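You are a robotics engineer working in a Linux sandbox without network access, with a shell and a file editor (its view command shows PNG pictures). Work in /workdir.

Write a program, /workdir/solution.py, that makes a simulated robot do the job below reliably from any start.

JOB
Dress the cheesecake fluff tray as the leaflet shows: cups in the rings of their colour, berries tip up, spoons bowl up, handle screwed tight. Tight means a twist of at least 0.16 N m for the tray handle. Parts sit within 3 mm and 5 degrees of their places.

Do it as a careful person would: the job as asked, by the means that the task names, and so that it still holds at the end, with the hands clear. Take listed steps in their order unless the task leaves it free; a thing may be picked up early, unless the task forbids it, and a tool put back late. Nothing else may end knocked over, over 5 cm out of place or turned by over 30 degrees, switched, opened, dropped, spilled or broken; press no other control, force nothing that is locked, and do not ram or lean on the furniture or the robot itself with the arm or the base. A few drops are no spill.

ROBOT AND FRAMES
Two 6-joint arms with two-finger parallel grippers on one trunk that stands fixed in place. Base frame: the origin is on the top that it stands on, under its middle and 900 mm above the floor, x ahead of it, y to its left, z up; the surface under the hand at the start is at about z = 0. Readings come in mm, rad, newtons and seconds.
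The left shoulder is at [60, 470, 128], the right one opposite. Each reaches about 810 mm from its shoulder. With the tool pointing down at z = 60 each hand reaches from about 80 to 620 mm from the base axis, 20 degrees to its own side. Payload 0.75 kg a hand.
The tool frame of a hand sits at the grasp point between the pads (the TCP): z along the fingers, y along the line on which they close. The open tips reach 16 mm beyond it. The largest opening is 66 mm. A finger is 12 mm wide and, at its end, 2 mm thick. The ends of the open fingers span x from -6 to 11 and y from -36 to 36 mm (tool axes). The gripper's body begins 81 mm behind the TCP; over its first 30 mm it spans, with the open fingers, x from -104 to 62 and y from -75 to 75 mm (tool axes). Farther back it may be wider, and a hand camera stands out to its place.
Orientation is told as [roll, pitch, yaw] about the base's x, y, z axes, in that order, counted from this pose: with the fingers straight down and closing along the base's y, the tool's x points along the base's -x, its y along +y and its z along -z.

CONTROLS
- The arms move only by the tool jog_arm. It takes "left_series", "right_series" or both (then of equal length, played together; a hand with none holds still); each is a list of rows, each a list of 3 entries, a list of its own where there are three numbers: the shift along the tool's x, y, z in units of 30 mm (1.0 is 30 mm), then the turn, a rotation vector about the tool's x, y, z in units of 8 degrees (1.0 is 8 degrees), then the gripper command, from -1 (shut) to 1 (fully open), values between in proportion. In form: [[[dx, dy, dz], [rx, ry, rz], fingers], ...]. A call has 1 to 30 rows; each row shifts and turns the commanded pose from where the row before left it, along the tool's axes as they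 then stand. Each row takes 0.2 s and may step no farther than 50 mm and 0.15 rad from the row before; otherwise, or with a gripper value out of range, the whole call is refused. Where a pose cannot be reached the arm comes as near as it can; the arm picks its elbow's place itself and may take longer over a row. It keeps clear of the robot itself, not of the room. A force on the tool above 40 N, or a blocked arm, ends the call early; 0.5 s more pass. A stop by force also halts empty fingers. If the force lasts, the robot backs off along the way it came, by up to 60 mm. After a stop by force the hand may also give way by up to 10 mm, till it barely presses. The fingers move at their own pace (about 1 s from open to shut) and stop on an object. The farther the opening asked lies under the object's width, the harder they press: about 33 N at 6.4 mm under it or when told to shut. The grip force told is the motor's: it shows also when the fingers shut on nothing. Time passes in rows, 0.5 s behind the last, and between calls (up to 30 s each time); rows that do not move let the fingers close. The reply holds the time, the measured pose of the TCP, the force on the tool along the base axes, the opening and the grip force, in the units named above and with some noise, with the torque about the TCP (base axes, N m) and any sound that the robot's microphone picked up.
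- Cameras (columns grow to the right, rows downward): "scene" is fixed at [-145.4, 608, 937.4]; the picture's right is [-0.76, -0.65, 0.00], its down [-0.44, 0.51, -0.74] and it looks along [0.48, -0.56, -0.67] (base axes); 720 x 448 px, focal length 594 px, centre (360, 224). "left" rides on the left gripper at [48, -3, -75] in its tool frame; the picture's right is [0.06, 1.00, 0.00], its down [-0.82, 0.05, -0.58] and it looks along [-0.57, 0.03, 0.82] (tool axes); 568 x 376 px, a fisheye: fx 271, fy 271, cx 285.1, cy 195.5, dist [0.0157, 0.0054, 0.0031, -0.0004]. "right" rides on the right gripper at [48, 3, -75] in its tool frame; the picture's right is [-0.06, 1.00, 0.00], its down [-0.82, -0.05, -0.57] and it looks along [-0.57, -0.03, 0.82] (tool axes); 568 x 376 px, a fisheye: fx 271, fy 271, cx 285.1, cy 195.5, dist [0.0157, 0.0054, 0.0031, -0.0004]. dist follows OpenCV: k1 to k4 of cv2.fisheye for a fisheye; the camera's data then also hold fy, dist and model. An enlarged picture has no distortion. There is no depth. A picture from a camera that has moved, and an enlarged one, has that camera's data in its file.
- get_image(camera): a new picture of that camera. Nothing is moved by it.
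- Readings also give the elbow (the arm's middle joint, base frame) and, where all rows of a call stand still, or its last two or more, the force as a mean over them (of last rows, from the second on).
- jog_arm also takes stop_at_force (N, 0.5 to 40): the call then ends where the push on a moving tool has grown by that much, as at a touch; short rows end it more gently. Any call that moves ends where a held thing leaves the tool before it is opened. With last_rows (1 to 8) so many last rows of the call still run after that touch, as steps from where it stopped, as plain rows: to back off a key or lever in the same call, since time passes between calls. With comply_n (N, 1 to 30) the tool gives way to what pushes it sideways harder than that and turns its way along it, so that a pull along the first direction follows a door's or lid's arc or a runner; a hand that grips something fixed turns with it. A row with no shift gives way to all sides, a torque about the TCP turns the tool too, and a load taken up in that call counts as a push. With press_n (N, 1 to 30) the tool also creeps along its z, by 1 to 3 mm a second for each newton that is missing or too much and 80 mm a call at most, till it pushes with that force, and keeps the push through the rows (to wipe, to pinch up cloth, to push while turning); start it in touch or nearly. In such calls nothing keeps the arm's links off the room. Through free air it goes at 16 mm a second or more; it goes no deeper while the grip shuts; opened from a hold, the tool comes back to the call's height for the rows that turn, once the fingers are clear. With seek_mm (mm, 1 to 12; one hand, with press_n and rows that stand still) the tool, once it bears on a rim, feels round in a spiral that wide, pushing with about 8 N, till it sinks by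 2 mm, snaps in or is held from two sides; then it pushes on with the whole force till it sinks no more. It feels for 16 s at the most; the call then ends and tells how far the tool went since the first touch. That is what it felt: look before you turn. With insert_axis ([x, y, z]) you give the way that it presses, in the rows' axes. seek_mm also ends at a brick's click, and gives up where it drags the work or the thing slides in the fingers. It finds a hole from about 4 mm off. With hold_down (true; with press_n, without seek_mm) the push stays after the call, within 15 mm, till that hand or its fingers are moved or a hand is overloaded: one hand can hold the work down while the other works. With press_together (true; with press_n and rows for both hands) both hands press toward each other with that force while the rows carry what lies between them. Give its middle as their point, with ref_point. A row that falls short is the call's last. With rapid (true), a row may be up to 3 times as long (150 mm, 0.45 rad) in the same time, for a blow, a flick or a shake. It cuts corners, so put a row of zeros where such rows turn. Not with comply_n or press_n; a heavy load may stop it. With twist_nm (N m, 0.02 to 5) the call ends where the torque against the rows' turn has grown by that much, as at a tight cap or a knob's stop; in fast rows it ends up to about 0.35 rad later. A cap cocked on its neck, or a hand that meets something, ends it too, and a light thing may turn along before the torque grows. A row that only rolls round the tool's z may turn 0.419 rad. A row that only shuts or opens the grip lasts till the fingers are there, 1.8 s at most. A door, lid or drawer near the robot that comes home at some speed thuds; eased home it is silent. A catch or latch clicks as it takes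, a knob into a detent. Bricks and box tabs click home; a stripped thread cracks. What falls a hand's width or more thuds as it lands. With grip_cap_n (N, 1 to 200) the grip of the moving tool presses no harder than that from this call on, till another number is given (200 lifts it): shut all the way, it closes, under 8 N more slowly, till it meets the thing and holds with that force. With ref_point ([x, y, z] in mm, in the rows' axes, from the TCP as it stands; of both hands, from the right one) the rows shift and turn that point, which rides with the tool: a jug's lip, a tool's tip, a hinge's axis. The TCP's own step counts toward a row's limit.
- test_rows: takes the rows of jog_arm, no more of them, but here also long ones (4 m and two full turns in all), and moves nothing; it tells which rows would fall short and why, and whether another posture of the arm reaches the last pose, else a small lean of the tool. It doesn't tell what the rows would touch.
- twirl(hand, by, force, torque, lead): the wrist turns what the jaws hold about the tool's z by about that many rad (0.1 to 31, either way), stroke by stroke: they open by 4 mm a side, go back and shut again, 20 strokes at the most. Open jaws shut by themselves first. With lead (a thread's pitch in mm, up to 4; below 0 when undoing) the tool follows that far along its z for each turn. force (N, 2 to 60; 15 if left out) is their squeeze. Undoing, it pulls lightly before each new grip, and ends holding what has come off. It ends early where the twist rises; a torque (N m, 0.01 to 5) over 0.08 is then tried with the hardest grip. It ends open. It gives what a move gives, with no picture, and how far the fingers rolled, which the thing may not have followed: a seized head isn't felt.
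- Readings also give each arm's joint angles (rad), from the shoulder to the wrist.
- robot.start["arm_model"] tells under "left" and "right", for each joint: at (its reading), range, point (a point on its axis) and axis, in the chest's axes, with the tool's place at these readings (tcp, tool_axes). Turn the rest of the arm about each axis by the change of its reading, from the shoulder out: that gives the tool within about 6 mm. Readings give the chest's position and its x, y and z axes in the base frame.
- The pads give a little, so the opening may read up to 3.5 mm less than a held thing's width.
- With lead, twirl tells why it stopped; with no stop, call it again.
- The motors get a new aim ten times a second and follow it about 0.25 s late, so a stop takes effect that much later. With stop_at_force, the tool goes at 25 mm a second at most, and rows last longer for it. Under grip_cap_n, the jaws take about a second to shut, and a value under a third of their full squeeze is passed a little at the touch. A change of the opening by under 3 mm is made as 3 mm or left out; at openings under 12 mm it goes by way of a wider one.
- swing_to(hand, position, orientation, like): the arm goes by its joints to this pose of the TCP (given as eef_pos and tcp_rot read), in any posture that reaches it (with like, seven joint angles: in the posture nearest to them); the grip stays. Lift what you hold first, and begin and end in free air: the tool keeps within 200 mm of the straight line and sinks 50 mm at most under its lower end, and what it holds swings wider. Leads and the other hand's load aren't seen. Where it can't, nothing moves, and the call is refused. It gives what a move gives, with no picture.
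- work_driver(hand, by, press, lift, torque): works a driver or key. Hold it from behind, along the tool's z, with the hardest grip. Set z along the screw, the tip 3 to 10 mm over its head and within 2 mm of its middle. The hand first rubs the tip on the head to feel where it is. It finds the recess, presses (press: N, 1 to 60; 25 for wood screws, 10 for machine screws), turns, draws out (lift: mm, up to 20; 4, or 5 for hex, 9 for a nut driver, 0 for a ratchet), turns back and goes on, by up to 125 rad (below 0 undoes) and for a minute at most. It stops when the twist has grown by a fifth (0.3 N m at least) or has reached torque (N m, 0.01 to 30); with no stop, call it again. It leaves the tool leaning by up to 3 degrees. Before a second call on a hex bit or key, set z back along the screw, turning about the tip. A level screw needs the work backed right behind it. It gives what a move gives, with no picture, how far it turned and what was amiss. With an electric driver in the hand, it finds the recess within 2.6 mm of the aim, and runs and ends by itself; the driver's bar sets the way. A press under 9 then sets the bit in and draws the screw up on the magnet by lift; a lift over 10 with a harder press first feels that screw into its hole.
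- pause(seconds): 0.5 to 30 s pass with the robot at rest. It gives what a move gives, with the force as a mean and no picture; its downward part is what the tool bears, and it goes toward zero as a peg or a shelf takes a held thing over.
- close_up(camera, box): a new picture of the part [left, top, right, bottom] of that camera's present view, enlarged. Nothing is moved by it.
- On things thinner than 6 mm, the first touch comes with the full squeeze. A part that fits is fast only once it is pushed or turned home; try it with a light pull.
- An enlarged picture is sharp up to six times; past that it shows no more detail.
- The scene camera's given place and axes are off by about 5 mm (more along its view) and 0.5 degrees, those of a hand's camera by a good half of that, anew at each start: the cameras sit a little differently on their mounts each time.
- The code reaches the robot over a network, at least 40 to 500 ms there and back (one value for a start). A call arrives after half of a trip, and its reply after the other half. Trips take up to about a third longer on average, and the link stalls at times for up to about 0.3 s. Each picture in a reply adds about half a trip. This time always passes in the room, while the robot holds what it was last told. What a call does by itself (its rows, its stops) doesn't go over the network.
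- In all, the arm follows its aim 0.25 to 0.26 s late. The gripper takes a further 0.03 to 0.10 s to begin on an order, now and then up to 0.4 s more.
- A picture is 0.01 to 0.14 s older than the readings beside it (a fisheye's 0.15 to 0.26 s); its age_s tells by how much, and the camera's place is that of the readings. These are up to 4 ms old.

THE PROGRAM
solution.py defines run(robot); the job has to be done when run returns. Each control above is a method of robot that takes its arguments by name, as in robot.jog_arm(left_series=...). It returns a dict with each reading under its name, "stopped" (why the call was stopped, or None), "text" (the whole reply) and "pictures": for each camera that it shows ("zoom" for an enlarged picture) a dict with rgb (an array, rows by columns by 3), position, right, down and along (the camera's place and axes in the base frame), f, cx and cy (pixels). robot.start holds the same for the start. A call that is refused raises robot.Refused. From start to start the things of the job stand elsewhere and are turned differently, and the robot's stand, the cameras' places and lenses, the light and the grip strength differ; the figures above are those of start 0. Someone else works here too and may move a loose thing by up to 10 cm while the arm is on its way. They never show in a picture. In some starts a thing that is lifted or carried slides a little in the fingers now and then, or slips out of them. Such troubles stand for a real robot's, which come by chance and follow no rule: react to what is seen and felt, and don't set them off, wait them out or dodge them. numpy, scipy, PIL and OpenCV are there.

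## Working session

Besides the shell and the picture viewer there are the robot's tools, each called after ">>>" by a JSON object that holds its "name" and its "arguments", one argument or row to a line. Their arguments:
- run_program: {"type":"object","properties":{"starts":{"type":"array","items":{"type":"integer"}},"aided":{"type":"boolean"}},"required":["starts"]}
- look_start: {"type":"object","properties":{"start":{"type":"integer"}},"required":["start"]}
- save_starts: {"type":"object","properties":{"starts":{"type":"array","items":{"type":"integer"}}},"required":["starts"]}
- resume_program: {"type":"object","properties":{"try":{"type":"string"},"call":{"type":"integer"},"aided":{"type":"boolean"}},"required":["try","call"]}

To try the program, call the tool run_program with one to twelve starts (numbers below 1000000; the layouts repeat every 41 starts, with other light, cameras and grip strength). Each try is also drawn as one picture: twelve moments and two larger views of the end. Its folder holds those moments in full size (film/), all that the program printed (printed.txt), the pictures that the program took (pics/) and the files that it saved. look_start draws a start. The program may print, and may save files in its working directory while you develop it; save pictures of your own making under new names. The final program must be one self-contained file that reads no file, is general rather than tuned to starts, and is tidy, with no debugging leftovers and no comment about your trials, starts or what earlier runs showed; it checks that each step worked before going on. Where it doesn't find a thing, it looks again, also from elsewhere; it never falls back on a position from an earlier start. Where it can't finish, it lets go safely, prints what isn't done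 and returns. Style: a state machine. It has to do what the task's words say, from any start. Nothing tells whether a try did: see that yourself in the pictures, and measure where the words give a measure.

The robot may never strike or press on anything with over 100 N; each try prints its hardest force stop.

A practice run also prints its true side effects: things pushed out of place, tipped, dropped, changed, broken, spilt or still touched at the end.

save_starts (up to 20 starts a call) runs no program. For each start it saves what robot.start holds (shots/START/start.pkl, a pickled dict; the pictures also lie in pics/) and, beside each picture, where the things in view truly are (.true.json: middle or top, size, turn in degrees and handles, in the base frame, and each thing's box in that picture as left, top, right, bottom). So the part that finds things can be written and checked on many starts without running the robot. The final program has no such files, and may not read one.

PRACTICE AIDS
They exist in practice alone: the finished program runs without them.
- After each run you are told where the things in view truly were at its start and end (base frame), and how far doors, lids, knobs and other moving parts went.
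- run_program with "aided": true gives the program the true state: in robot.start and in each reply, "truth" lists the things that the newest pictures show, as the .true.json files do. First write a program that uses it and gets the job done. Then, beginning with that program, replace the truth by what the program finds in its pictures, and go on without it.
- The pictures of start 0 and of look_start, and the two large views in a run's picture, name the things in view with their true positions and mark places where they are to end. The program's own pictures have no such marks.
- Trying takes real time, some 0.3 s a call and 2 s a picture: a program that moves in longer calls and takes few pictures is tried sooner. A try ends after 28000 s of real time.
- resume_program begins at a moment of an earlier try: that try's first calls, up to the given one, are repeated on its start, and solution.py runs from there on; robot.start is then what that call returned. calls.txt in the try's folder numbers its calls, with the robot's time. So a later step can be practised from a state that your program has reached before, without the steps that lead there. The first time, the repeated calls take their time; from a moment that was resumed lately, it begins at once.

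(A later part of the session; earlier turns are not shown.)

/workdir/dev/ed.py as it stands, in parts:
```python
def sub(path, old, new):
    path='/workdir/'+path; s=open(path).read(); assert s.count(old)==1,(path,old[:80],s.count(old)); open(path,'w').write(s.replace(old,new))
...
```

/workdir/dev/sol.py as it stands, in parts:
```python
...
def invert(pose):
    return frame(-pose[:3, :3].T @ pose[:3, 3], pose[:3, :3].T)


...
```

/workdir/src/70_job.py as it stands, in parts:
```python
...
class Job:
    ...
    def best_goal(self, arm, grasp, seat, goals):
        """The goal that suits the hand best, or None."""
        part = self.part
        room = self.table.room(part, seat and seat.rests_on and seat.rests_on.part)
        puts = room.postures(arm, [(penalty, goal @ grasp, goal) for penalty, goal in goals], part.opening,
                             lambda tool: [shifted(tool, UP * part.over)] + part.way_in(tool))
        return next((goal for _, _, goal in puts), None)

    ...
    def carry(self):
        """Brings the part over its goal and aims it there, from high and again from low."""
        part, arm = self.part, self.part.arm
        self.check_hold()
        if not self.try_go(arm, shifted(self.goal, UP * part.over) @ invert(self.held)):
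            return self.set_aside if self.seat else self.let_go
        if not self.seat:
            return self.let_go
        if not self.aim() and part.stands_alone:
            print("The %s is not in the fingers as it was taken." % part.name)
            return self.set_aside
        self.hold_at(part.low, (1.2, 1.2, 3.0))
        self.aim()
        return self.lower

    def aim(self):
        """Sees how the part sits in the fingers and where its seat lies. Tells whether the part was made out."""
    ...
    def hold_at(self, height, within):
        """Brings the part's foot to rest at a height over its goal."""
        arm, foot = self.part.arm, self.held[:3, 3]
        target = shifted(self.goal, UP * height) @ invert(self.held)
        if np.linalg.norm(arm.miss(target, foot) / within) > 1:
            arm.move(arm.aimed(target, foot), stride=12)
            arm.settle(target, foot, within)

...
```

```bash
cd /workdir; sed -n 520,830p src/70_job.py
```

```text
        self.open_and_withdraw()
        return self.check

    def open_and_withdraw(self):
        part, arm = self.part, self.part.arm
        self.held, self.engaged = None, False
        self.barred.clear()
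        arm.set_opening(part.opening)
        arm.move(*part.way_in(arm.pose)[1::-1], stride=12)

    def check(self):
        """Looks whether the part sits as it should; if not it is taken up again."""
        part, seat = self.part, self.seat
        wide = part.arm.look()
        view = wide if isinstance(part, Cup) else self.picture_of(part.pose)
        score, _ = self.judge(seat, [view.moved(invert(self.sight_seat(seat, wide)))], bool(part.stand))
        if score < part.sure or isinstance(part, Berry) and not seat.done:
            self.lose(part)
        self.tray_confirmed = False
        return self.choose

    def judge(self, seat, views, closely):
        """Notes whether pictures in the tray's frame show a seat's part well placed.

        Gives the score of its fit and how much of it the pictures should show.
        """
        part, table = seat.part, self.table
        place, others = table.seated(seat, part.pose), table.solids(part)
        pose = likeliest(views, part.shape, part.rests(place), others, 1.2)
        pose, score, shown = observe(views, [(part.shape, pose)], pose, covariance(*part.play), others, (0.4, 0.001))
        if score > part.sure:
            offset, standing = part.offset(pose, upright(place)), lean(pose) < np.radians(4.2)
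            seat.mark(offset, (part.tolerance if closely else 7.0) * standing, closely and standing)
            if not part.stand and (closely or not seat.done):
                part.pose = upright(pose) if standing else pose
            if part.stand and not seat.done:
                seat.bias = np.clip(seat.bias + 0.5 * unit(offset), -1.2, 1.2)
        return score, shown

    def inspect(self):
        """Looks the whole tray over from both sides, and reopens the seats whose parts do not sit right."""
        table, moves, views = self.table, [], {Cup: [], Spoon: [], Handle: []}
        self.inspections += 1
        centre = table.tray[:3, 3]
        spoons = [seat.part for seat in table.seats if seat.part and seat.kind is Spoon]
        for arm in sorted(self.arms, key=lambda arm: span(arm.pose[:3, 3], centre)):
            point = centre + UP * 60 + 30 * unit((arm.chain.shoulder - centre) * [1, 1, 0])
            stations = [(40, 5, 180), (-20, 5, 180)]
            if spoons:
                askew = wrap(2 * (bearing(spoons[0].pose[:3, 1]) - bearing(point - arm.chain.shoulder))) / 2
                stations.append((arm.sign * np.degrees(askew), 45, 230))
            for station in stations:
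                view = arm.look() if self.face(arm, point, *station) else None
                seen = table.sight_tray(view, centre, cups=False) if view else None
                if seen is not None:
                    moves.append(difference(seen @ table.tray, table.tray))
                    views[Cup if station[1] < 45 else Handle].append(view.moved(invert(seen)))
                    views[Spoon] += [arm.look_at(SPOON.corners(spoon.pose), 25).moved(invert(seen))
                                     for spoon in spoons if station[1] == 45]
        if len(views[Cup]) < 2:
            raise TrayMoved("the tray is not where it was")
        views[Berry], views[Handle] = views[Cup], views[Handle] + views[Cup]
        for seat in table.seats:
            if seat.part:
                score, shown = self.judge(seat, views[seat.kind], closely=True)
                if shown > 0.6 and score < 0.75 * seat.kind.sure:
                    self.lose(seat.part)
        self.tight = self.tight and table.screwed_down()
        creep = np.median(moves, 0) * [1, 1, 0, 0, 0, 1]
        if np.linalg.norm(creep[:3]) + TRAY_RADIUS * abs(creep[5]) > 2.5:
            table.move_tray(nudge(table.tray, creep))
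        self.unseen.clear()
        return self.view_berries

    def view_berries(self):
        """Looks down on each berry on the tray, to see that its tip is up and that it stands in its cup's middle."""
        seats = [seat for seat in self.table.seats if seat.kind is Berry and seat.part and seat.rests_on.part]
        for seat in sorted(seats, key=lambda seat: seat.part.middle[1]):
            berry, cup = seat.part, seat.rests_on.part
            offset = standing = None
            for arm in self.by_distance(berry.middle):
                inward = unit((arm.chain.shoulder - berry.middle) * [1, 1, 0])
                if offset is None and any(self.face(arm, berry.middle + back * inward, 115, 0, 170)
                                          for back in range(0, 100, 16)):
                    view = arm.look_at(apply(cup.pose, CUP.radius * around(12) + UP * CUP_RIM), 8)
                    offset, standing = off_middle(view, berry.pose, cup.pose, self.table.solids(berry, cup))
            if standing is False and not seat.examined:
                self.lose(berry)
            elif offset is not None:
                seat.mark(offset, Berry.close_tolerance + 0.1 * berry.attempts + 0.4 * seat.examined)
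                seat.examined = seat.done
        return self.choose

    # ---- the handle

    def screw(self):
        """Brings the open hand that best reaches it round the handle's knob."""
        part, knob = self.part, apply(self.part.pose, UP * self.part.knob)
        self.unseen.add(Handle)
        for arm, tilt in product(self.by_distance(knob), np.radians(part.tilts)):
            if arm.reach(*Cone(arm, knob + 15 * unit(knob - arm.chain.shoulder), tilt)(1, 0.75, 0.5, 0.25, 0)):
                break
        else:
            raise Trouble("no hand can turn the handle")
        part.arm, self.cone = arm, Cone(arm, knob, tilt)
        self.call_in(arm)
        arm.set_opening(part.opening)
        self.go(arm, part.way_in(*self.cone(0.5))[0])
        self.cone.ends, self.engaged = [self.sight_knob(knob)] * 2, True
        arm.move(*part.way_in(*self.cone(0.5))[1:], *self.cone(*np.linspace(0.6, 1, 5)), stride=12)
        return self.swing_back

    def sight_knob(self, knob):
        """Where the working hand's camera sees the knob that is believed to be at this point."""
        part = self.part
        for spread in (2.0, 6.0):
            fit = Fit(part.arm.look(), [(HANDLE, frame(knob - UP * part.knob))], frame(knob),
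                      covariance([spread, spread, 2.0], 0.01), self.table.things(part))
            if fit.score > part.sure:
                return fit.pose[:3, 3]
        raise Trouble("the handle's knob is not between the fingers")

    def swing_back(self):
        """Swings the open hand back round the knob, and sees where that lies at either end of the swing."""
        arm, cone = self.part.arm, self.cone
        moved = self.sight_knob(cone.ends[1]) - cone.ends[1]
        cone.ends = [end + moved for end in cone.ends]
        arm.move(*cone(*np.linspace(0.9, 0, 10)))
        cone.ends[0] = self.sight_knob(cone.ends[0])
        arm.settle(*cone(0), within=(0.7, 0.7, 2.0), tries=3)
        return self.stroke

    def stroke(self):
        """Turns the handle: with a light grip while it runs down its thread, then firmly till it is tight."""
        part, arm, cone = self.part, self.part.arm, self.cone
        self.strokes += 1
        arm.set_opening(0, 8 if self.strokes <= self.LIGHT_STROKES else 200)
        if not 24 < arm.opening < part.widths[1]:
            raise Trouble("the fingers did not close on the handle's knob")
        shares = np.linspace(0, 1, 23)[1:]
        if self.strokes <= self.LIGHT_STROKES:
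            arm.move(*cone(*shares), free=False)
        else:
            for pair in shares.reshape(-1, 2):
                arm.move(*cone(*pair), free=False)
                self.tight = arm.twist() > (0.27 if self.strokes <= self.LIGHT_STROKES + 3 else 0.22)
                if self.tight:
                    break
        if self.tight or self.strokes >= self.STROKES:
            self.open_and_withdraw()
            return self.choose
        arm.set_opening(part.opening)
        return self.swing_back

    # ---- when something goes wrong

    def lose(self, part):
        print("The %s is not where it should be." % part.name)
        if part.seat:
            part.seat.vacate()
        part.lost = True

    def search(self):
        """Looks for a part that is not where it was: round that place first, then on and before the whole board."""
        part, table = self.part, self.table
        centres = [table.tray[:3, 3] + [ahead, aside, 0] for ahead in (0, -170) for aside in (0, -260, 260)]
        centres = [part.middle] + sorted(centres, key=lambda centre: span(centre, part.middle))
        centre, reach = centres[part.searches % len(centres)], 190 if part.searches else 150
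        centre, part.searches = np.r_[centre[:2], DECK], part.searches + 1
        arms = self.by_distance(centre)[:1 + (span(centre, table.tray[:3, 3]) < 200)]
        views = [view for arm in arms
                 for view in self.watch(arm, centre, [(45, 18, 260), (0, 5, 260), (-45, 18, 260)])]
        self.roll_call(views)
        for score, pose in table.find_anywhere(part, views, centre, reach)[:3] if views else []:
            if score > 0.7 * part.sure and self.examine(pose):
                self.barred.clear()
                break
        return self.choose

    def examine(self, pose):
        """Takes a closer look for the lost part, or another of its kind, about this pose. Tells if it is there."""
        part, table = self.part, self.table
        middle, views = apply(pose, UP * part.shape.height / 2), []
        for arm in self.by_distance(middle)[:1 + table.on_tray(middle)]:
            views += [arm.look_at(part.shape.corners(pose), 25)
                      for station in ((50, 30, 190), (0, 5, 190), (-45, 30, 190)) if self.face(arm, middle, *station)]
        if isinstance(part, Berry):
            pose = lie_of_berry(views, apply(pose, UP * part.waist), table.solids())
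        found = table.rate(type(part), views, [pose], tipped=True)
        if not found or found[0][0] < part.sure:
            return False
        pose = table.at_rest(part.shape, pose if isinstance(part, Berry) else found[0][1])
        if isinstance(part, Cup):
            hue = tint(views, apply(pose, FLUFF * [0.5, 0.5, 0.8]))
            part = min((cup for cup in table.parts if cup.lost and isinstance(cup, Cup)),
                       key=lambda cup: np.linalg.norm(hue - FLAVOURS[cup.flavour]))
        part.pose, part.lost, part.searches = pose, False, 0
        for seat in table.seats:
            if table.is_open(seat, part) and not part.tipped and np.linalg.norm(pose[:3, 3] - table.spot(seat)) < 8:
                seat.take(part)
                seat.done, seat.examined, part.pose = True, True, table.seated(seat, pose)
                self.unseen.add(seat.kind)
        return True

    def make_room(self):
        """Finds the fewest cups and berries to put aside so that a hand can get at a stray part; else the nearest."""
        part, table = self.part, self.table
        riders = {seat.rests_on.part: [seat.part] for seat in table.seats if seat.rests_on and seat.part}
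        near = [other for other in table.parts if other.stands_alone and not (other is part or other.lost)
                and span(other.middle, part.middle) < 120]
        loads = [riders.get(other, []) + [other] for other in sorted(near, key=lambda p: span(p.middle, part.middle))]
        groups = [sum(some, []) for count in range(4) for some in combinations(loads[:6], count)]
        for group, part.opening, arm in product(groups, part.openings, self.arms):
            if next(self.takes(arm, table.room(part, *group)), None) is not None:
                break
        else:
            group = sum(loads[:2], []) * table.on_tray(part.middle)
        self.errands = list(dict.fromkeys(group)) + [part] if group else []
        part.attempts += bool(group)
        return self.choose

    def locate_tray(self):
        """Finds the tray anew with a free hand."""
        table = self.table
        arms = self.arms if self.held is None else [self.other(self.part.arm)]
        centre = table.tray[:3, 3]
        views = self.watch(arms[0], centre, [(20, 15, 280)])
        if not any(table.sight_tray(view, centre, cups=False) is not None for view in views):
            table.move_tray(turned_like(self.find_tray(arms), table.tray))
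        self.tray_confirmed = True
        self.barred.clear()
        if self.held is None:
            return self.choose
        self.call_in(self.part.arm)
        self.goal = frame(table.spot(self.seat), self.goal[:3, :3])
        return self.carry

    def set_aside(self):
        """Finds a free place on the board for the part in the hand."""
        part, grasp = self.part, invert(self.held)
        goals = self.lying_goals if part.tipped and not part.stands_alone else self.standing_goals
        goal = self.best_goal(part.arm, grasp, None, goals(part.arm, grasp))
        if goal is None:
            return self.let_go
        self.seat, self.goal = None, goal
        return self.carry

    def let_go(self):
        """Lowers the part straight down till it rests on something, and leaves it to be looked at anew."""
        part, arm = self.part, self.part.arm
        self.goal = arm.pose @ self.held
        drop = part.shape.corners(self.goal)[:, 2].min() - self.table.ground(self.goal[:3, 3])
        with suppress(Trouble):
            for height in np.r_[np.arange(-5, -drop, -5), -drop - 1.5]:
                if not self.holds() or self.sink_to(height) > 3.2:
                    break
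        part.pose, part.lost = arm.pose @ self.held, True
        self.open_and_withdraw()
        return self.choose

    def recover(self):
        """Backs away from whatever went wrong, and tries again."""
        if self.table is None or not self.table.parts:
            return self.survey if self.surveys < self.SURVEYS else self.finish
        part, arm = self.part, self.part.arm
        if self.holds():
            part.attempts += 1
            if part.attempts > self.ATTEMPTS + 3:
                return self.let_go
            arm.move(shifted(arm.pose, UP * 15), stride=10, free=False)
            if self.seat and part.attempts > self.ATTEMPTS:
                return self.set_aside
            return self.locate_tray if self.tray_doubted else self.carry
        at_tray = ((self.engaged or isinstance(part, Handle))
                   and span(arm.pose[:3, 3], self.table.tray[:3, 3]) < TRAY_RADIUS + part.shape.height)
        if self.held is not None:
            now = arm.pose @ self.held
            back = (part.pose[:3, 3] - now[:3, 3]) * [1, 1, 0]
            part.pose, part.lost = shifted(now, unit(back) * min(60, np.linalg.norm(back))), True
        if self.engaged:
            self.open_and_withdraw()
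        if self.tray_doubted:
            return self.locate_tray
        return self.inspect if at_tray and self.inspections < self.INSPECTIONS else self.choose

    def finish(self):
        """Lets go of anything still held and takes the hands clear."""
        with suppress(Trouble):
            if self.held is not None:
                self.let_go()
            elif self.engaged:
                self.open_and_withdraw()
        for arm in self.arms:
            with suppress(Trouble):
                self.park(arm)

    def report(self):
        seats = self.table.seats if self.table else []
        undone = [str(seat) for seat in seats if not seat.done] + ["tightening the handle"] * (not self.tight)
        print("Not done: %s." % ", ".join(undone if seats else ["anything"]) if undone else "The tray is dressed.")


def run(robot):
    Job(robot).run()
```

```bash
cd /workdir; cat src/60_parts.py
```

```text
# ---------------------------------------------------------------- the parts and their places

FLAVOURS = {"vanilla": (0.04, 0.14), "strawberry": (0.38, -0.04), "cocoa": (0.36, 0.28)}   # log R/G, log G/B
FLUFF = np.vstack([radius * around(16) for radius in (8, 14, 20)]) + UP * 62               # points of a cup's top


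def tint(views, points):
    """The middling hue that pictures show at these points, as log R/G and log G/B."""
    colours = [np.full((1, 3), 255.0)]
    for view in views:
        pixels, shown = in_sight(view, points)
        colours.append(view.colours(pixels)[shown])
    colours = np.vstack(colours)
    peak = colours.max(1)
    colours = colours[np.argsort(peak)[:max(8, np.sum(peak < 250))]] + 8
    return np.median(np.log(colours[:, :2] / colours[:, 1:]), 0)


def flavours(tints):
    """The flavour of each of up to six tints, two of each at the most."""
    names = [name for name in FLAVOURS for _ in range(2)]
    cost = [[np.sum((hue - FLAVOURS[name]) ** 2) for name in names] for hue in tints]
    return [names[column] for column in linear_sum_assignment(np.reshape(cost, (-1, 6)))[1]]


class Part:
    """A loose thing of the job: where it is believed to be, and how its kind is handled.

    Lengths are in mm. pinch is the height over its foot at which the fingertips take it, waist
    the same when it has fallen over, and tilts are the hand's leans in degrees, the best first.
    openings are those of the fingers on their way in and out, the second for tight places. hover
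    is how far back and up from the part the hand waits and looks. The part is aimed from the
    heights over and low above its seat, trued up at the height near and let go at depth. sure is
    the score of a fit that counts.
    """

    stand = None        # the shape that it comes standing in
    stands_alone = True
    azimuths = np.radians(np.arange(0, 360, 10))
    rises, fallen_rises = (0,), (0, 3, 6)       # how much higher it may be taken for want of room
    fallen_slides = (0,)                        # and how far from its waist
    skews = (0, 180)    # the hand's azimuths from the axis of a fallen one, in degrees
    standing_tilts = (-80, 80)  # the hand's leans at which it can stand a fallen one up
    force = 200
    probe = 1.5         # how far to one side it is tried when it does not go in
    slide = (1.0, 0.6, 4.0), (0.008, 0.025, 0.0)    # how far it may sit off in the fingers: along, across, up
    play = (2.0, 2.0, 0.5), (0.015, 0.015, 0.0)     # and in its seat

    def __init__(self, arm, pose):
        self.arm, self.pose, self.opening = arm, pose, self.openings[0]
        self.flavour = self.seat = None
        self.lost, self.searches, self.attempts = False, 0, 0

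    @property
    def middle(self):
        return apply(self.pose, UP * self.shape.height / 2)

    @property
    def tipped(self):
        return lean(self.pose) > np.radians(25)

    def spheres(self):
        """Spheres that cover the part and what it may slide by, in its own frame."""
        levels = zip(self.shape.radii[::2], self.shape.heights[::2])
        return np.array([[*(radius * spoke + height * UP), 2.0] for radius, height in [(8, -3), *levels]
                         for spoke in around(4 if radius < 8 else 10)])

    def grasps(self):
        """(penalty, tool pose) for the ways in which the hand can take the part."""
        if not self.tipped:
            return [(2.0 * rank + rise, self.pose @ hand_at(UP * (self.pinch + rise), azimuth, np.radians(tilt)))
                    for rank, tilt in enumerate(self.tilts) for azimuth in self.azimuths for rise in self.rises]
        axis = bearing(self.pose[:3, 2])
        skews = [skew for skew in np.radians(self.skews)
                 if np.ptp(self.shape.corners(self.pose) @ heading(axis + skew + np.pi / 2)) < self.opening - 5]
        return [(0.03 * abs(tilt) + 0.8 * rise + 5 * abs(np.sin(skew)) + 0.25 * abs(slide),
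                 hand_at(apply(self.pose, UP * (self.waist + slide)) + UP * rise, axis + skew, np.radians(tilt)))
                for slide in self.fallen_slides for skew in skews for rise in self.fallen_rises
                for tilt in (-42, -36, -28, -14, 0, 14, 28, 40, 48, 54, 60)]

    def can_be_stood(self, tool):
        """Whether a hand that takes the part like this could hold it about upright."""
        grasp = invert(self.pose) @ tool
        tilt = np.degrees(np.arctan2(-grasp[2, 0], -grasp[2, 2]))
        return not self.tipped or abs(grasp[2, 1]) < 0.15 and self.standing_tilts[0] < tilt < self.standing_tilts[1]

    def regrasps(self):
        """Tool poses on the fallen part, in its frame, with which it is easily stood up."""
        waist, axis = apply(self.pose, UP * self.waist) + UP * self.fallen_rises[-1], bearing(self.pose[:3, 2])
        tools = [hand_at(waist, axis + np.radians(skew), np.radians(tilt)) for skew, tilt in ((180, 48), (0, -36))]
        return [invert(self.pose) @ tool for tool in tools if self.can_be_stood(tool)]

    def way_in(self, tool):
        """The poses by which the open hand comes down to a pose round the part."""
        back, up = (0, 55) if self.tipped else self.hover
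        return [shifted(tool, UP * up - back * facing(tool)), shifted(tool, UP * 0.7 * up), tool]

    def rests(self, place):
        """The poses in which the part may come to rest in its seat."""
        return [place]

    def offset(self, pose, place):
        """How far, in plan, the part's middle at a pose is from where it should be."""
        return (apply(pose, UP * self.shape.height / 2) - place[:3, 3]) * [1, 1, 0]


class Cup(Part):
    name, count, shape, sure = "cup", 6, CUP, 0.43
    pinch, waist, tilts = 47.0, 42.0, (33, 38, 28, 43, 22, 12, 0, -12)
    openings, widths = (FULL_OPENING, 62.0), (50, 60)
    hover, lift, over, low, near, depth = (20, 53), 20, 42, 14, 3.5, -1.5
    tolerance = 3.2


class Spoon(Part):
    name, count, shape, sure = "spoon", 6, SPOON, 0.34
    pinch, waist, tilts = 63.0, 63.0, (48, 53, 43, 57, 37, 31)
    openings, widths = (30.0, 25.5), (0.3, 9)
    hover, lift, over, low, near, depth = (35, 20), 42, 46, 33, 5.0, -3.0
    stand, stands_alone, azimuths, rises = TUBE, False, np.radians([90, 270]), (0, 7)
    fallen_rises, standing_tilts, probe, tolerance = (5, 6.5, 8), (-66, 0), 2.0, 2.0
    slide = (0.5, 0.6, 4.0), (0.008, 0.008, 0.0)
    play = 0.4, (0.012, 0.012, 0.0)

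    def offset(self, pose, place):
        """The sleeve leaves a spoon room to be off only across its blade."""
        return place[:3, 0] * (super().offset(pose, place) @ place[:3, 0])

    def rests(self, place):
        pivot = upright(place) @ frame(UP * 13)
        return [pivot @ frame([0, 0, 0], rot(np.radians([along, across, 0]))) @ frame(-UP * 13)
                for along in (-2.3, 0, 2.3) for across in range(-8, 9, 2)]


class Berry(Part):
    name, count, shape, sure = "berry", 6, BERRY, 0.5
    pinch, waist, tilts = 14.0, BERRY_WAIST, (24, 31, 38, 17, 44, 50, 8, 0, -10)
    openings, widths = (40.0, 34.0), (20, 35)
    hover, lift, over, low, near, depth = (4, 48), 20, 26, 10, 3.0, 0.0
    skews, force, probe, tolerance, close_tolerance = range(0, 360, 20), 6.3, 0.0, 4.5, 1.4
    slide = (0.5, 0.6, 4.0), (0.005, 0.005, 0.0)


class Handle(Part):
    name, count, shape, sure = "handle", 1, HANDLE, 0.45
    pinch, knob, waist, tilts = 124.0, 122.0, 98.0, (26, 30, 22, 34, 40)
    openings, widths = (44.0, 38.0), (7, 33)
    hover, lift, over, low, near, depth = (15, 50), 30, 24, 13, 3.0, -1.0
    stands_alone, standing_tilts, fallen_slides, tolerance = False, (-66, 0), (0, 27, -30, -60), 4.0
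    slide = (1.0, 0.6, 4.0), (0.008, 0.012, 0.0)
    play = (0.5, 0.5, 4.0), (0.03, 0.03, 0.0)


class Seat:
    """A place on the tray for one part, as the point where its foot goes in the tray's frame."""

    def __init__(self, kind, place, flavour=None, rests_on=None):
        self.kind, self.place, self.flavour, self.rests_on = kind, place, flavour, rests_on
        self.part, self.done = None, False
        self.blocked = 0            # how often the part would not go in
        self.bias = np.zeros(3)     # how far to aim off, going by how its part came to rest before
        self.offset = None          # how far off its part stands, if a slight shift will put that right
        self.examined = False       # whether its part was seen from close by to stand
        self.put = None             # where the arm took the part to be as it let go, tray frame, and its grasp

    def __str__(self):
        return " ".join(filter(None, [self.flavour, self.kind.name]))

    def take(self, part):
        self.part, part.seat = part, self

    def mark(self, offset, tolerance, exact=True):
        """Notes how far off its part stands; exact tells that shifting it back by that much would put it right."""
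        self.done = np.linalg.norm(offset) < tolerance
        self.offset = offset if exact and self.put and self.part.stands_alone and not self.done else None
        if not self.done:
            print("The %s sits %.1f mm off." % (self, np.linalg.norm(offset)))

    def vacate(self):
        self.part.seat = None
        self.part = self.offset = self.put = None
        self.done = self.examined = False


def posts(shape, pose):
    """Upright posts (x, y, radius, top) that hold a shape, each for one length of it."""
    points = shape.corners(pose)
    pieces = 4 if shape is BERRY else 1 + int(shape.height * np.sin(lean(pose)) / max(12, shape.radius))
    found = []
    for piece in np.array_split(points[np.argsort(points @ pose[:3, 2])], pieces):
        centre = (piece.min(0) + piece.max(0))[:2] / 2
        found.append([*centre, np.linalg.norm(piece[:, :2] - centre, axis=1).max(), piece[:, 2].max()])
    return found


def distinct(found, kind):
    """Of entries (score, pose, ...) for a kind of part, the best at each place, the best first."""
    best = []
    for entry in sorted(found, key=lambda entry: -entry[0]):
        if all(span(entry[1][:3, 3], other[1][:3, 3]) > 1.7 * kind.shape.radius for other in best):
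            best.append(entry)
    return best


class Table:
    """What is known of the board, the tray, its seats, the parts and the stands they came in."""

    WELL = 9.0          # depth of a ring's well
    THREAD = 9.0        # height over the deck at which the handle rests before it is screwed down
    BOSS = 3.0          # and after
    LEAN = 0.04         # a spoon stands firmest with an edge against its sleeve

    def __init__(self, tray, views):
        self.tray, self.parts, self.stands = tray, [], []
        self.board, self.board_size = find_board(views, tray)
        rings = flavours([tint(views, apply(tray, well + 26 * around(24))) for well in WELLS])
        cups = [Seat(Cup, well - UP * self.WELL, flavour) for well, flavour in zip(WELLS, rings)]
        self.seats = (cups + [Seat(Spoon, sleeve + UP * 0.5) for sleeve in SLEEVES]
                      + [Seat(Berry, cup.place + UP * DISH, rests_on=cup) for cup in cups]
                      + [Seat(Handle, UP * self.THREAD)])

    def spot(self, seat):
        """Where a seat's part is to stand; a berry goes between the middles of its ring and of its cup."""
        spot, under = apply(self.tray, seat.place), seat.rests_on
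        return spot + (under.part.pose[:3, 3] - spot) * [0.3, 0.3, 0] if under and under.done else spot

    def on_tray(self, point):
        return span(point, self.tray[:3, 3]) < TRAY_RADIUS

    def on_board(self, point, margin):
        return np.all(np.abs(apply(invert(self.board), point)[..., :2]) < self.board_size - margin, -1)

    def ground(self, point):
        """The height of the deck, the board or the counter under a point; the lower one near the board's edge."""
        return DECK if self.on_tray(point) else BOARD if self.on_board(point, 30) else 0.0

    def seated(self, seat, like):
        """The due pose in a seat that is most like another; a spoon's blade lies along the vanilla rings' line."""
        pose = upright(frame(self.spot(seat), like[:3, :3]))
        if seat.kind is not Spoon:
            return pose
        vanilla = next(ring for ring in self.seats if ring.flavour == "vanilla")
        line = unit(self.tray[:3, :3] @ vanilla.place * [1, 1, 0])
        pose = spun(pose, wrap(2 * (bearing(line) - bearing(pose[:3, 1]))) / 2)
        return nudge(pose, np.r_[0, 0, 0, self.LEAN * np.cross(UP, line)])

    def screwed_down(self):
        seat = self.seats[-1]
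        return seat.done and seat.part.pose[2, 3] < DECK + (self.THREAD + self.BOSS) / 2

    def move_tray(self, tray):
        for part in self.parts:
            if part.seat:
                part.pose = tray @ invert(self.tray) @ part.pose
        self.tray = tray

    def fittings(self):
        """The tray's own shapes."""
        return ([(PLATE, self.tray), (STUD, self.tray)] + [(RING, self.tray @ frame(well)) for well in WELLS]
                + [(SLEEVE, self.tray @ frame(sleeve)) for sleeve in SLEEVES])

    def things(self, *without):
        """The shapes of the stands and the parts, but for these."""
        return self.stands + [(part.shape, part.pose) for part in self.parts if part not in without and not part.lost]

    def solids(self, *without):
        return self.fittings() + self.things(*without)

    def posts(self, *without):
        return np.vstack([posts(*solid) for solid in self.solids(*without)])

    def room(self, *without, spheres=()):
        """What the arms have to keep clear of, but for these parts. They go below the board only for a part there."""
        if all(part.lost or part.middle[2] > BOARD - 10 for part in self.parts):
            return Room(BOARD, self.posts(*without), spheres)
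        return Room(0.0, self.posts(*without), spheres, (self.board, self.board_size))

    def sight_tray(self, view, spot, *without, held=(), cups=True):
        """How the tray lies round a spot as one picture shows it: the move from where it is believed, or None."""
        filled = [seat.part for seat in self.seats[:6] if cups and seat.done and seat.part not in without]
        near, far = [], self.things(*without, *filled) + list(held)
        for shape, pose in self.fittings() + [(CUP, cup.pose) for cup in filled]:
            (near if shape is PLATE or span(pose[:3, 3], spot) < 115 else far).append((shape, pose))
        for spread in (2.0, 7.0):
            fit = Fit(view, near, frame(spot), covariance([spread, spread, 1.5], 0.0025 * spread), far)
            if fit.score > 0.38:
                return fit.pose @ frame(-spot)
        return None

    def is_free(self, pose, shape):
        """Whether a shape at this pose can be there, for all that is known."""
        core = apply(pose, (shape.mesh * [0.6, 0.6, 0.8] + UP * 0.1 * shape.height)[::2].reshape(-1, 3))
        sunken = core[:, 2].min() < self.ground(core.mean(0)) - self.WELL - 2
        return not sunken and not any(other.holds(apply(invert(place), core + UP * (CUP.height - DISH))).any()
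                                      for other, place in self.things() if shape is not SPOON or other is not TUBE)

    def at_rest(self, shape, pose):
        """A pose that was seen, trued up if the shape stands or lies on something level."""
        pose = upright(pose) if lean(pose) < np.radians(30 if shape is BERRY else 4) else pose
        gaps = np.array([0.0, BOARD, DECK, DECK - self.WELL + DISH]) - shape.corners(pose)[:, 2].min()
        gap = gaps[np.abs(gaps).argmin()]
        return shifted(pose, UP * gap * (abs(gap) < 3.5))

    def is_open(self, seat, part):
        """Whether a seat waits for this part, with nothing else lying in it."""
        strays = [other for other in self.parts if other is not part and not (other.seat or other.lost)]
        return (not seat.done and seat.kind is type(part) and seat.flavour == part.flavour
                and (seat.part is part or not (seat.part or part.seat))
                and (seat.rests_on is None or seat.rests_on.done)
                and all(span(other.middle, self.spot(seat)) > part.shape.radius + 8 for other in strays))

    def free_places(self, part, shoulder):
        """A few places on the board with room round them, handy to a shoulder."""
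        places = apply(self.board, lattice([0, 0], self.board_size, 25.0, [0.0]).reshape(-1, 3))
        others = self.posts(part)
        room = (cdist(places[:, :2], others[:, :2]) - others[:, 2]).min(1)
        rating = np.minimum(room, 75) - 0.2 * np.abs(np.linalg.norm((places - shoulder)[:, :2], axis=1) - 350)
        usable = self.on_board(places, 55) & (room > part.shape.radius + 22)
        best = []
        for place in places[usable][np.argsort(-rating[usable])]:
            if all(span(place, other) > 45 for other in best):
                best.append(place)
        return best[:7]

    def rate(self, kind, views, poses, tipped=False, stand=False):
        """(score, pose) for those of these rough poses that suit the pictures and are free, the best first."""
        shapes, others, found = [kind.shape] + [kind.stand] * stand, self.solids(), []
        doubt = covariance(2.5, 0.12) if tipped else covariance([3, 3, 0.5], [0.005, 0.005, 0.25 * kind.shape.flat])
        for pose in poses:
            if self.is_free(pose, kind.shape):
                middle = frame(apply(pose, UP * kind.shape.height / 2 * tipped))
                seen, score, _ = observe(views, [(shape, pose) for shape in shapes], middle, doubt, others)
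                pose = seen @ invert(middle) @ pose
                found.append((score, pose if tipped else upright(pose)))
        return distinct(found, kind)

    def leaning(self, part, views):
        """The pose of a flat part that stands in a stand, with the lean along its blade that the pictures show."""
        doubt = covariance(0.3, [0.03, 0.005, 0.0], part.pose[:3, :3])
        seen = observe(views, [(part.shape, part.pose)], part.pose, doubt, self.solids(part), (1.3, 0.003))[0]
        angle = np.clip(rotvec(part.pose[:3, :3].T @ seen[:3, :3])[0], -self.LEAN, self.LEAN)
        return part.pose @ frame([0, 0, 0], rot([angle, 0.0, 0.0]))

    def find_standing(self, kind, views, centre, reach):
        """(score, pose) of what the pictures show of this kind standing at the height of centre, the best first."""
        poses = scan_standing(views, [kind.stand or kind.shape], frame(centre), reach, self.solids(), 40)
        poses = [pose for pose in poses if self.on_board(pose[:3, 3], 16)
                 and span(pose[:3, 3], self.tray[:3, 3]) > TRAY_RADIUS + 0.6 * kind.shape.radius
                 and self.is_free(pose, kind.shape)][:12]
        poses = [spun(pose, yaw) for pose in poses for yaw in np.radians([0, 60, 120] if kind.shape.flat else [0])]
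        if kind is Cup:
            poses = [pose for pose in poses
                     if cdist([tint(views, apply(pose, FLUFF))], list(FLAVOURS.values())).min() < 0.3]
        return self.rate(kind, views, poses, stand=kind.stand is not None)

    def find_anywhere(self, part, views, centre, reach):
        """(score, pose) of what may be a lost part round a centre, standing or not, the best first."""
        kind = type(part)
        if kind is Berry:
            known = [other.middle for other in self.parts if isinstance(other, Berry) and not other.lost]
            poses = [lie_of_berry(views, point, self.solids()) for point in scan_red(views, centre, reach, known)]
            return self.rate(kind, views, poses, tipped=True)
        found = self.find_standing(kind, views, np.r_[centre[:2], BOARD], reach)
        poses = [self.seated(seat, np.eye(4)) for seat in self.seats if seat.kind is kind and not seat.part]
        for level in (0.0, BOARD, DECK, DECK + CUP.height - self.WELL):
            for pose in scan_lying(views, kind.shape, np.r_[centre[:2], level], reach):
                middle = apply(pose, UP * kind.shape.height / 2)
                if (self.on_board(middle, 0) == (level > 0) and self.on_tray(middle) == (level > BOARD)
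                        and middle[0] < BACK_WALL - 30):
                    poses.append(pose)
        if kind is Cup:
            poses += scan_standing(views, [CUP], frame(self.tray[:3, 3]), TRAY_RADIUS, self.solids(), 4)
        return sorted(found + self.rate(kind, views, poses + [part.pose], tipped=True), key=lambda entry: -entry[0])
```

```bash
cd /workdir; cat > /tmp/e.py <<'EOF'
import sys; sys.path.insert(0,'dev')
from ed import *
J='src/70_job.py'
sub(J,'''        """Finds a free place on the board for the part in the hand."""
        part, grasp = self.part, invert(self.held)
        goals = self.lying_goals if part.tipped and not part.stands_alone else self.standing_goals
        goal = self.best_goal(part.arm, grasp, None, goals(part.arm, grasp))
''','''        """Finds a free place on the board for the part in the hand; a slim one that stood goes back where it was."""
        part, grasp, goal = self.part, invert(self.held), self.part.pose
        if part.stands_alone or part.tipped:
            goals = self.standing_goals if part.stands_alone else self.lying_goals
            goal = self.best_goal(part.arm, grasp, None, goals(part.arm, grasp))
''')
sub(J,'''        if not self.seat:
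            return self.let_go
        if not self.aim()''','''        if not self.seat:
            self.hold_at(part.over, (0.8, 0.8, 3.0))
            return self.let_go
        if not self.aim()''')
EOF
python3 /tmp/e.py; bash dev/build.sh dev/trace.py; bash dev/p.sh dev/lint.py; cat dev/trace.py | head -120; cat dev/drop_b.py
```

```text
undefined set()
unused [] []
attrs? set()
long []


# ---- development only: tracing
import pickle as _pickle, traceback as _tb, time as _time, io as _io
np.set_printoptions(precision=1, suppress=True, linewidth=220)
LOG = []; NOTES = []; SNAPS = []; T0 = _time.time()
def _store(rgb):
    rgb = np.ascontiguousarray(rgb, np.uint8)
    with open('rgb.bin', 'ab') as f: at = f.tell(); f.write(rgb.tobytes())
    return at, rgb.shape
class Tap:
    def __init__(s, robot): s.robot = robot; s.Refused = robot.Refused; s.start = s.strip('start', {}, robot.start, _time.time())
    def strip(s, name, k, r, t):
        r = dict(r)
        if name not in ('get_image', 'close_up', 'start'): r['pictures'] = {}
        slim = dict(r, pictures={c: dict(p, rgb=_store(p['rgb'])) for c, p in r['pictures'].items()})
        LOG.append(dict(name=name, args=k, reply=slim, t0=t - T0, t1=_time.time() - T0, cpu=_time.process_time())); r = dict(r); r.pop('truth', None); return r
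    def __getattr__(s, name):
        def call(**k): t = _time.time(); return s.strip(name, k, getattr(s.robot, name)(**k), t)
        return call
def note(*a):
    NOTES.append((len(LOG) - 1, ' '.join(str(np.round(x, 2)) if isinstance(x, (float, np.floating)) else str(x) for x in a)))
    with open('notes.txt', 'a') as f: f.write('%d %s\n' % NOTES[-1])
_print = print
def print(*a): note('>>', *a); _print('[%d]' % (len(LOG) - 1), *a)
def truth_near(name, p):
    for e in reversed(LOG):
        if e['name'] in ('get_image', 'close_up'):
            T = [t for t in e['reply'].get('truth') or [] if t['name'].endswith(name)]
            t = min(T, key=lambda t: np.linalg.norm(t['centre'] - p)) if T else None
            return t if t and np.linalg.norm(t['centre'] - p) < 25 else None
FITS = []; _init = Fit.__init__
def _fit(s, view, parts, pose, doubt, others=()):
    _init(s, view, parts, pose, doubt, others)
    if STATE[0] not in ('survey', 'search'):
        o = s.outline(); FITS.append(dict(n=view.n, state=STATE[0], pixels=o.pixels, score=s.score))
        if STATE[0] != 'roll': note('   fit', len(parts), '%.2f/%.2f' % (s.score, s.shown), difference(s.pose, pose) * [1, 1, 1, 57, 57, 57])
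Fit.__init__ = _fit; STATE = ['']
_view = Arm._view
def _v(s, picture):
    v = _view(s, picture); v.n = len(LOG) - 1
    p = list(LOG[-1]['reply']['pictures'].values())[0]; at, shape = p['rgb']
    with open('rgb.bin', 'r+b') as f: f.seek(at); f.write(np.clip(v.rgb + .5, 0, 255).astype(np.uint8).tobytes())
    LOG[-1]['view'] = dict(pose=v.pose, hand=v.hand, opening=v.opening, state=STATE[0], side=s.side, angles=v.angles); return v
Arm._view = _v
class _Snap(_pickle.Pickler):
    def persistent_id(s, o):
        if isinstance(o, Tap): return ('robot',)
        if isinstance(o, View): return ('view', getattr(o, 'n', None))
        if isinstance(o, (Shape, type)):
            for k, v in globals().items():
                if v is o and not k.startswith('_'): return ('global', k)
        if isinstance(o, dict) and 'pictures' in o: return ('reply', {k: v for k, v in o.items() if k != 'pictures'})
    def reducer_override(s, o):
        if type(o).__module__ == __name__ and not isinstance(o, type): return object.__new__, (type(o),), o.__dict__
        return NotImplemented
def _snap(job, name):
    f = _io.BytesIO(); _Snap(f).dump(job); SNAPS.append((len(LOG) - 1, name, f.getvalue()))
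def _wrap(name):
    f = getattr(Job, name)
    def g(job):
        STATE[0] = name; p = job.part; _snap(job, name); t = _time.process_time()
        note(name, p.name if p and name == 'approach' else '', p.pose[:3, 3] if p and name in ('approach', 'search') else '', '@%d' % (_time.time() - T0) if name in ('approach', 'finish', 'screw') else '')
        r = f(job); p = job.part; dt = _time.process_time() - t
        if dt > 4: note('   cpu', dt)
        if name == 'survey': note('   tray', job.table.tray[:3, 3], [s.flavour for s in job.table.seats[:6]], ' '.join('%s%s(%d,%d%s)' % (q.name[:2], (q.flavour or '')[:1].upper(), *q.pose[:2, 3], ',%d/%.1f' % (np.degrees(bearing(q.pose[:3, 0])), np.degrees(q.pose[1, 2])) if q.stand else '') for q in job.table.parts))
        if name in ('grip',): note('   width', p.arm.opening, p.arm.reply[p.arm.side + '_grip_force'], 'tilt', np.degrees(np.arccos(-p.arm.pose[2, 2])))
        if name == 'touch_down' and job.held is not None: d = difference(p.arm.pose @ job.held, job.goal); note('   miss', d * [1, 1, 1, 57, 57, 57], p.arm.reply[p.arm.side + '_contact_force'])
        if name == 'swing_back': note('   ends', job.cone.ends[0], job.cone.ends[1] - job.cone.ends[0], p.arm.side, 'miss', p.arm.miss(job.cone(0)[0]))
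        if name == 'stroke': note('   stroke', job.strokes, job.tight, 'miss', p.arm.miss(job.cone(1)[0]), TW); TW.clear()
        if name == 'make_room': note('   errands', [(e.name, e.middle.round()) for e in job.errands])
        if name == 'approach' and r.__name__ == 'grip' and (p.tipped or not job.seat): t = p.pose @ job.grasp; g = job.goal @ job.grasp; note('   plan', p.arm.side, 'tilt %d az %d -> tilt %d az %d' % tuple(np.degrees(x) for q in (t, g) for x in (np.arctan2(q[:3, 2] @ facing(q), -q[2, 2]), bearing(facing(q)))), job.goal[:3, 3], 'lean %d' % np.degrees(lean(job.goal)), job.seat)
        if name in ('check', 'search', 'approach'):
            t = truth_near(p.name, p.middle); note('   believed', p.middle, 'true', t and (t['centre'], t['yaw'], t['tilt']))
        return r
    g.__name__ = name; setattr(Job, name, g)
for _n in 'survey glance approach grip carry lower touch_down release check screw search recover finish inspect set_aside let_go locate_tray make_room swing_back stroke view_berries'.split():
    if hasattr(Job, _n): _wrap(_n)
_judge = Job.judge
def _j(job, seat, views, closely):
    p = seat.part; st = STATE[0]; STATE[0] = 'search' if st == 'inspect' else st; _observe = observe; got = []
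    def ob(*a, **k): got.append(_observe(*a, **k)); return got[-1]
    globals()['observe'] = ob
    try: r = _judge(job, seat, views, closely)
    finally: globals()['observe'] = _observe; STATE[0] = st
    pose, score, _ = got[0]; t = truth_near(p.name, p.middle); m = UP * p.shape.height / 2
    note('   judge', p.name[:2], job.table.spot(seat)[:2].round(), '%.2f' % score, apply(pose, m) - job.table.spot(seat) - m, '%.1f' % np.degrees(lean(pose)), 'true', t and (*t['centre'], t['tilt']))
    return r
Job.judge = _j
_roll = Job.roll_call
def _r(job, views, *a):
    st = STATE[0]; STATE[0] = 'roll'; _observe = observe; got = []
    def ob(*a, **k): got.append((a[1][0][1][:3, 3], _observe(*a, **k))); return got[-1][1]
    globals()['observe'] = ob
    try: r = _roll(job, views, *a)
    finally: globals()['observe'] = _observe; STATE[0] = st
    note('   roll', ' '.join('%.2f/%.1f' % g[1:] for p, g in got if g[2] > 0.5)); return r
Job.roll_call = _r
_examine = Job.examine
def _e(job, pose):
    r = _examine(job, pose); m = UP * job.part.shape.height / 2
    note('   examine', apply(pose, m), '%.0f' % np.degrees(lean(pose)), '->', r and (job.part.lost, job.part.middle, round(np.degrees(lean(job.part.pose))), round(np.degrees(bearing(job.part.pose[:3, 2]))))); return r
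Job.examine = _e
_any = Table.find_anywhere
def _a(table, *a):
    r = _any(table, *a); note('   candidates', ' '.join('%.2f(%d,%d,%d|%d)' % (s, *p[:3, 3], np.degrees(lean(p))) for s, p in r[:4])); return r
Table.find_anywhere = _a
_lie = lie_of_berry
def lie_of_berry(views, point, others):
    r = _lie(views, point, others); note('   lie', apply(r, UP * 13), '%d@%d' % (np.degrees(lean(r)), np.degrees(bearing(r[:3, 2])))); return r
_om = off_middle
def off_middle(view, berry, cup, others):
    r = _om(view, berry, cup, others); b, c = truth_near('berry', apply(berry, UP * 16)), truth_near('cup', apply(cup, UP * 33))
    note('   off', cup[:2, 3].round(), r[0] if r[0] is None else r[0][:2], r[1], 'true', b and c and (np.subtract(b['centre'], c['centre'])[:2], b['tilt'])); return r
_sd = seed_density
def seed_density(view, point):
    r = _sd(view, point); note('   seeds', r, 'slant %d' % np.degrees(np.arccos(unit(view.eye - point)[2])), 'scale %.1f' % view.scale(point)); return r
_twist = Arm.twist
def _tw(arm): r = _twist(arm); TW.append(round(r, 2)); return r
Arm.twist = _tw; TW = []


def prologue(job, tap):
    DROPS['berry'] = int(RNG.integers(0, 6))
    if RNG.uniform() < 0.7: DROPS['handle'] = 0
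    if RNG.uniform() < 0.35: DROPS['cup'] = int(RNG.integers(0, 6))
    if RNG.uniform() < 0.2: DROPS['spoon'] = int(RNG.integers(0, 6))
    note('DROPS', DROPS)
def epilogue(job, tap):
    STATE[0] = 'search'
    for seat in job.table.seats[12:18]:
        if seat.done:
            p = seat.part; views = []; note('EPILOGUE', seat.rests_on.flavour)
            for arm in job.by_distance(p.middle):
                views += [arm.look_at(BERRY.corners(p.pose), 25) for st in ((50, 30, 190), (0, 5, 190), (-45, 30, 190)) if job.face(arm, p.middle, *st)]
            lie_of_berry(views, p.middle, job.table.solids(p))
            if seat is job.table.seats[14]: break
    job.finish()
```

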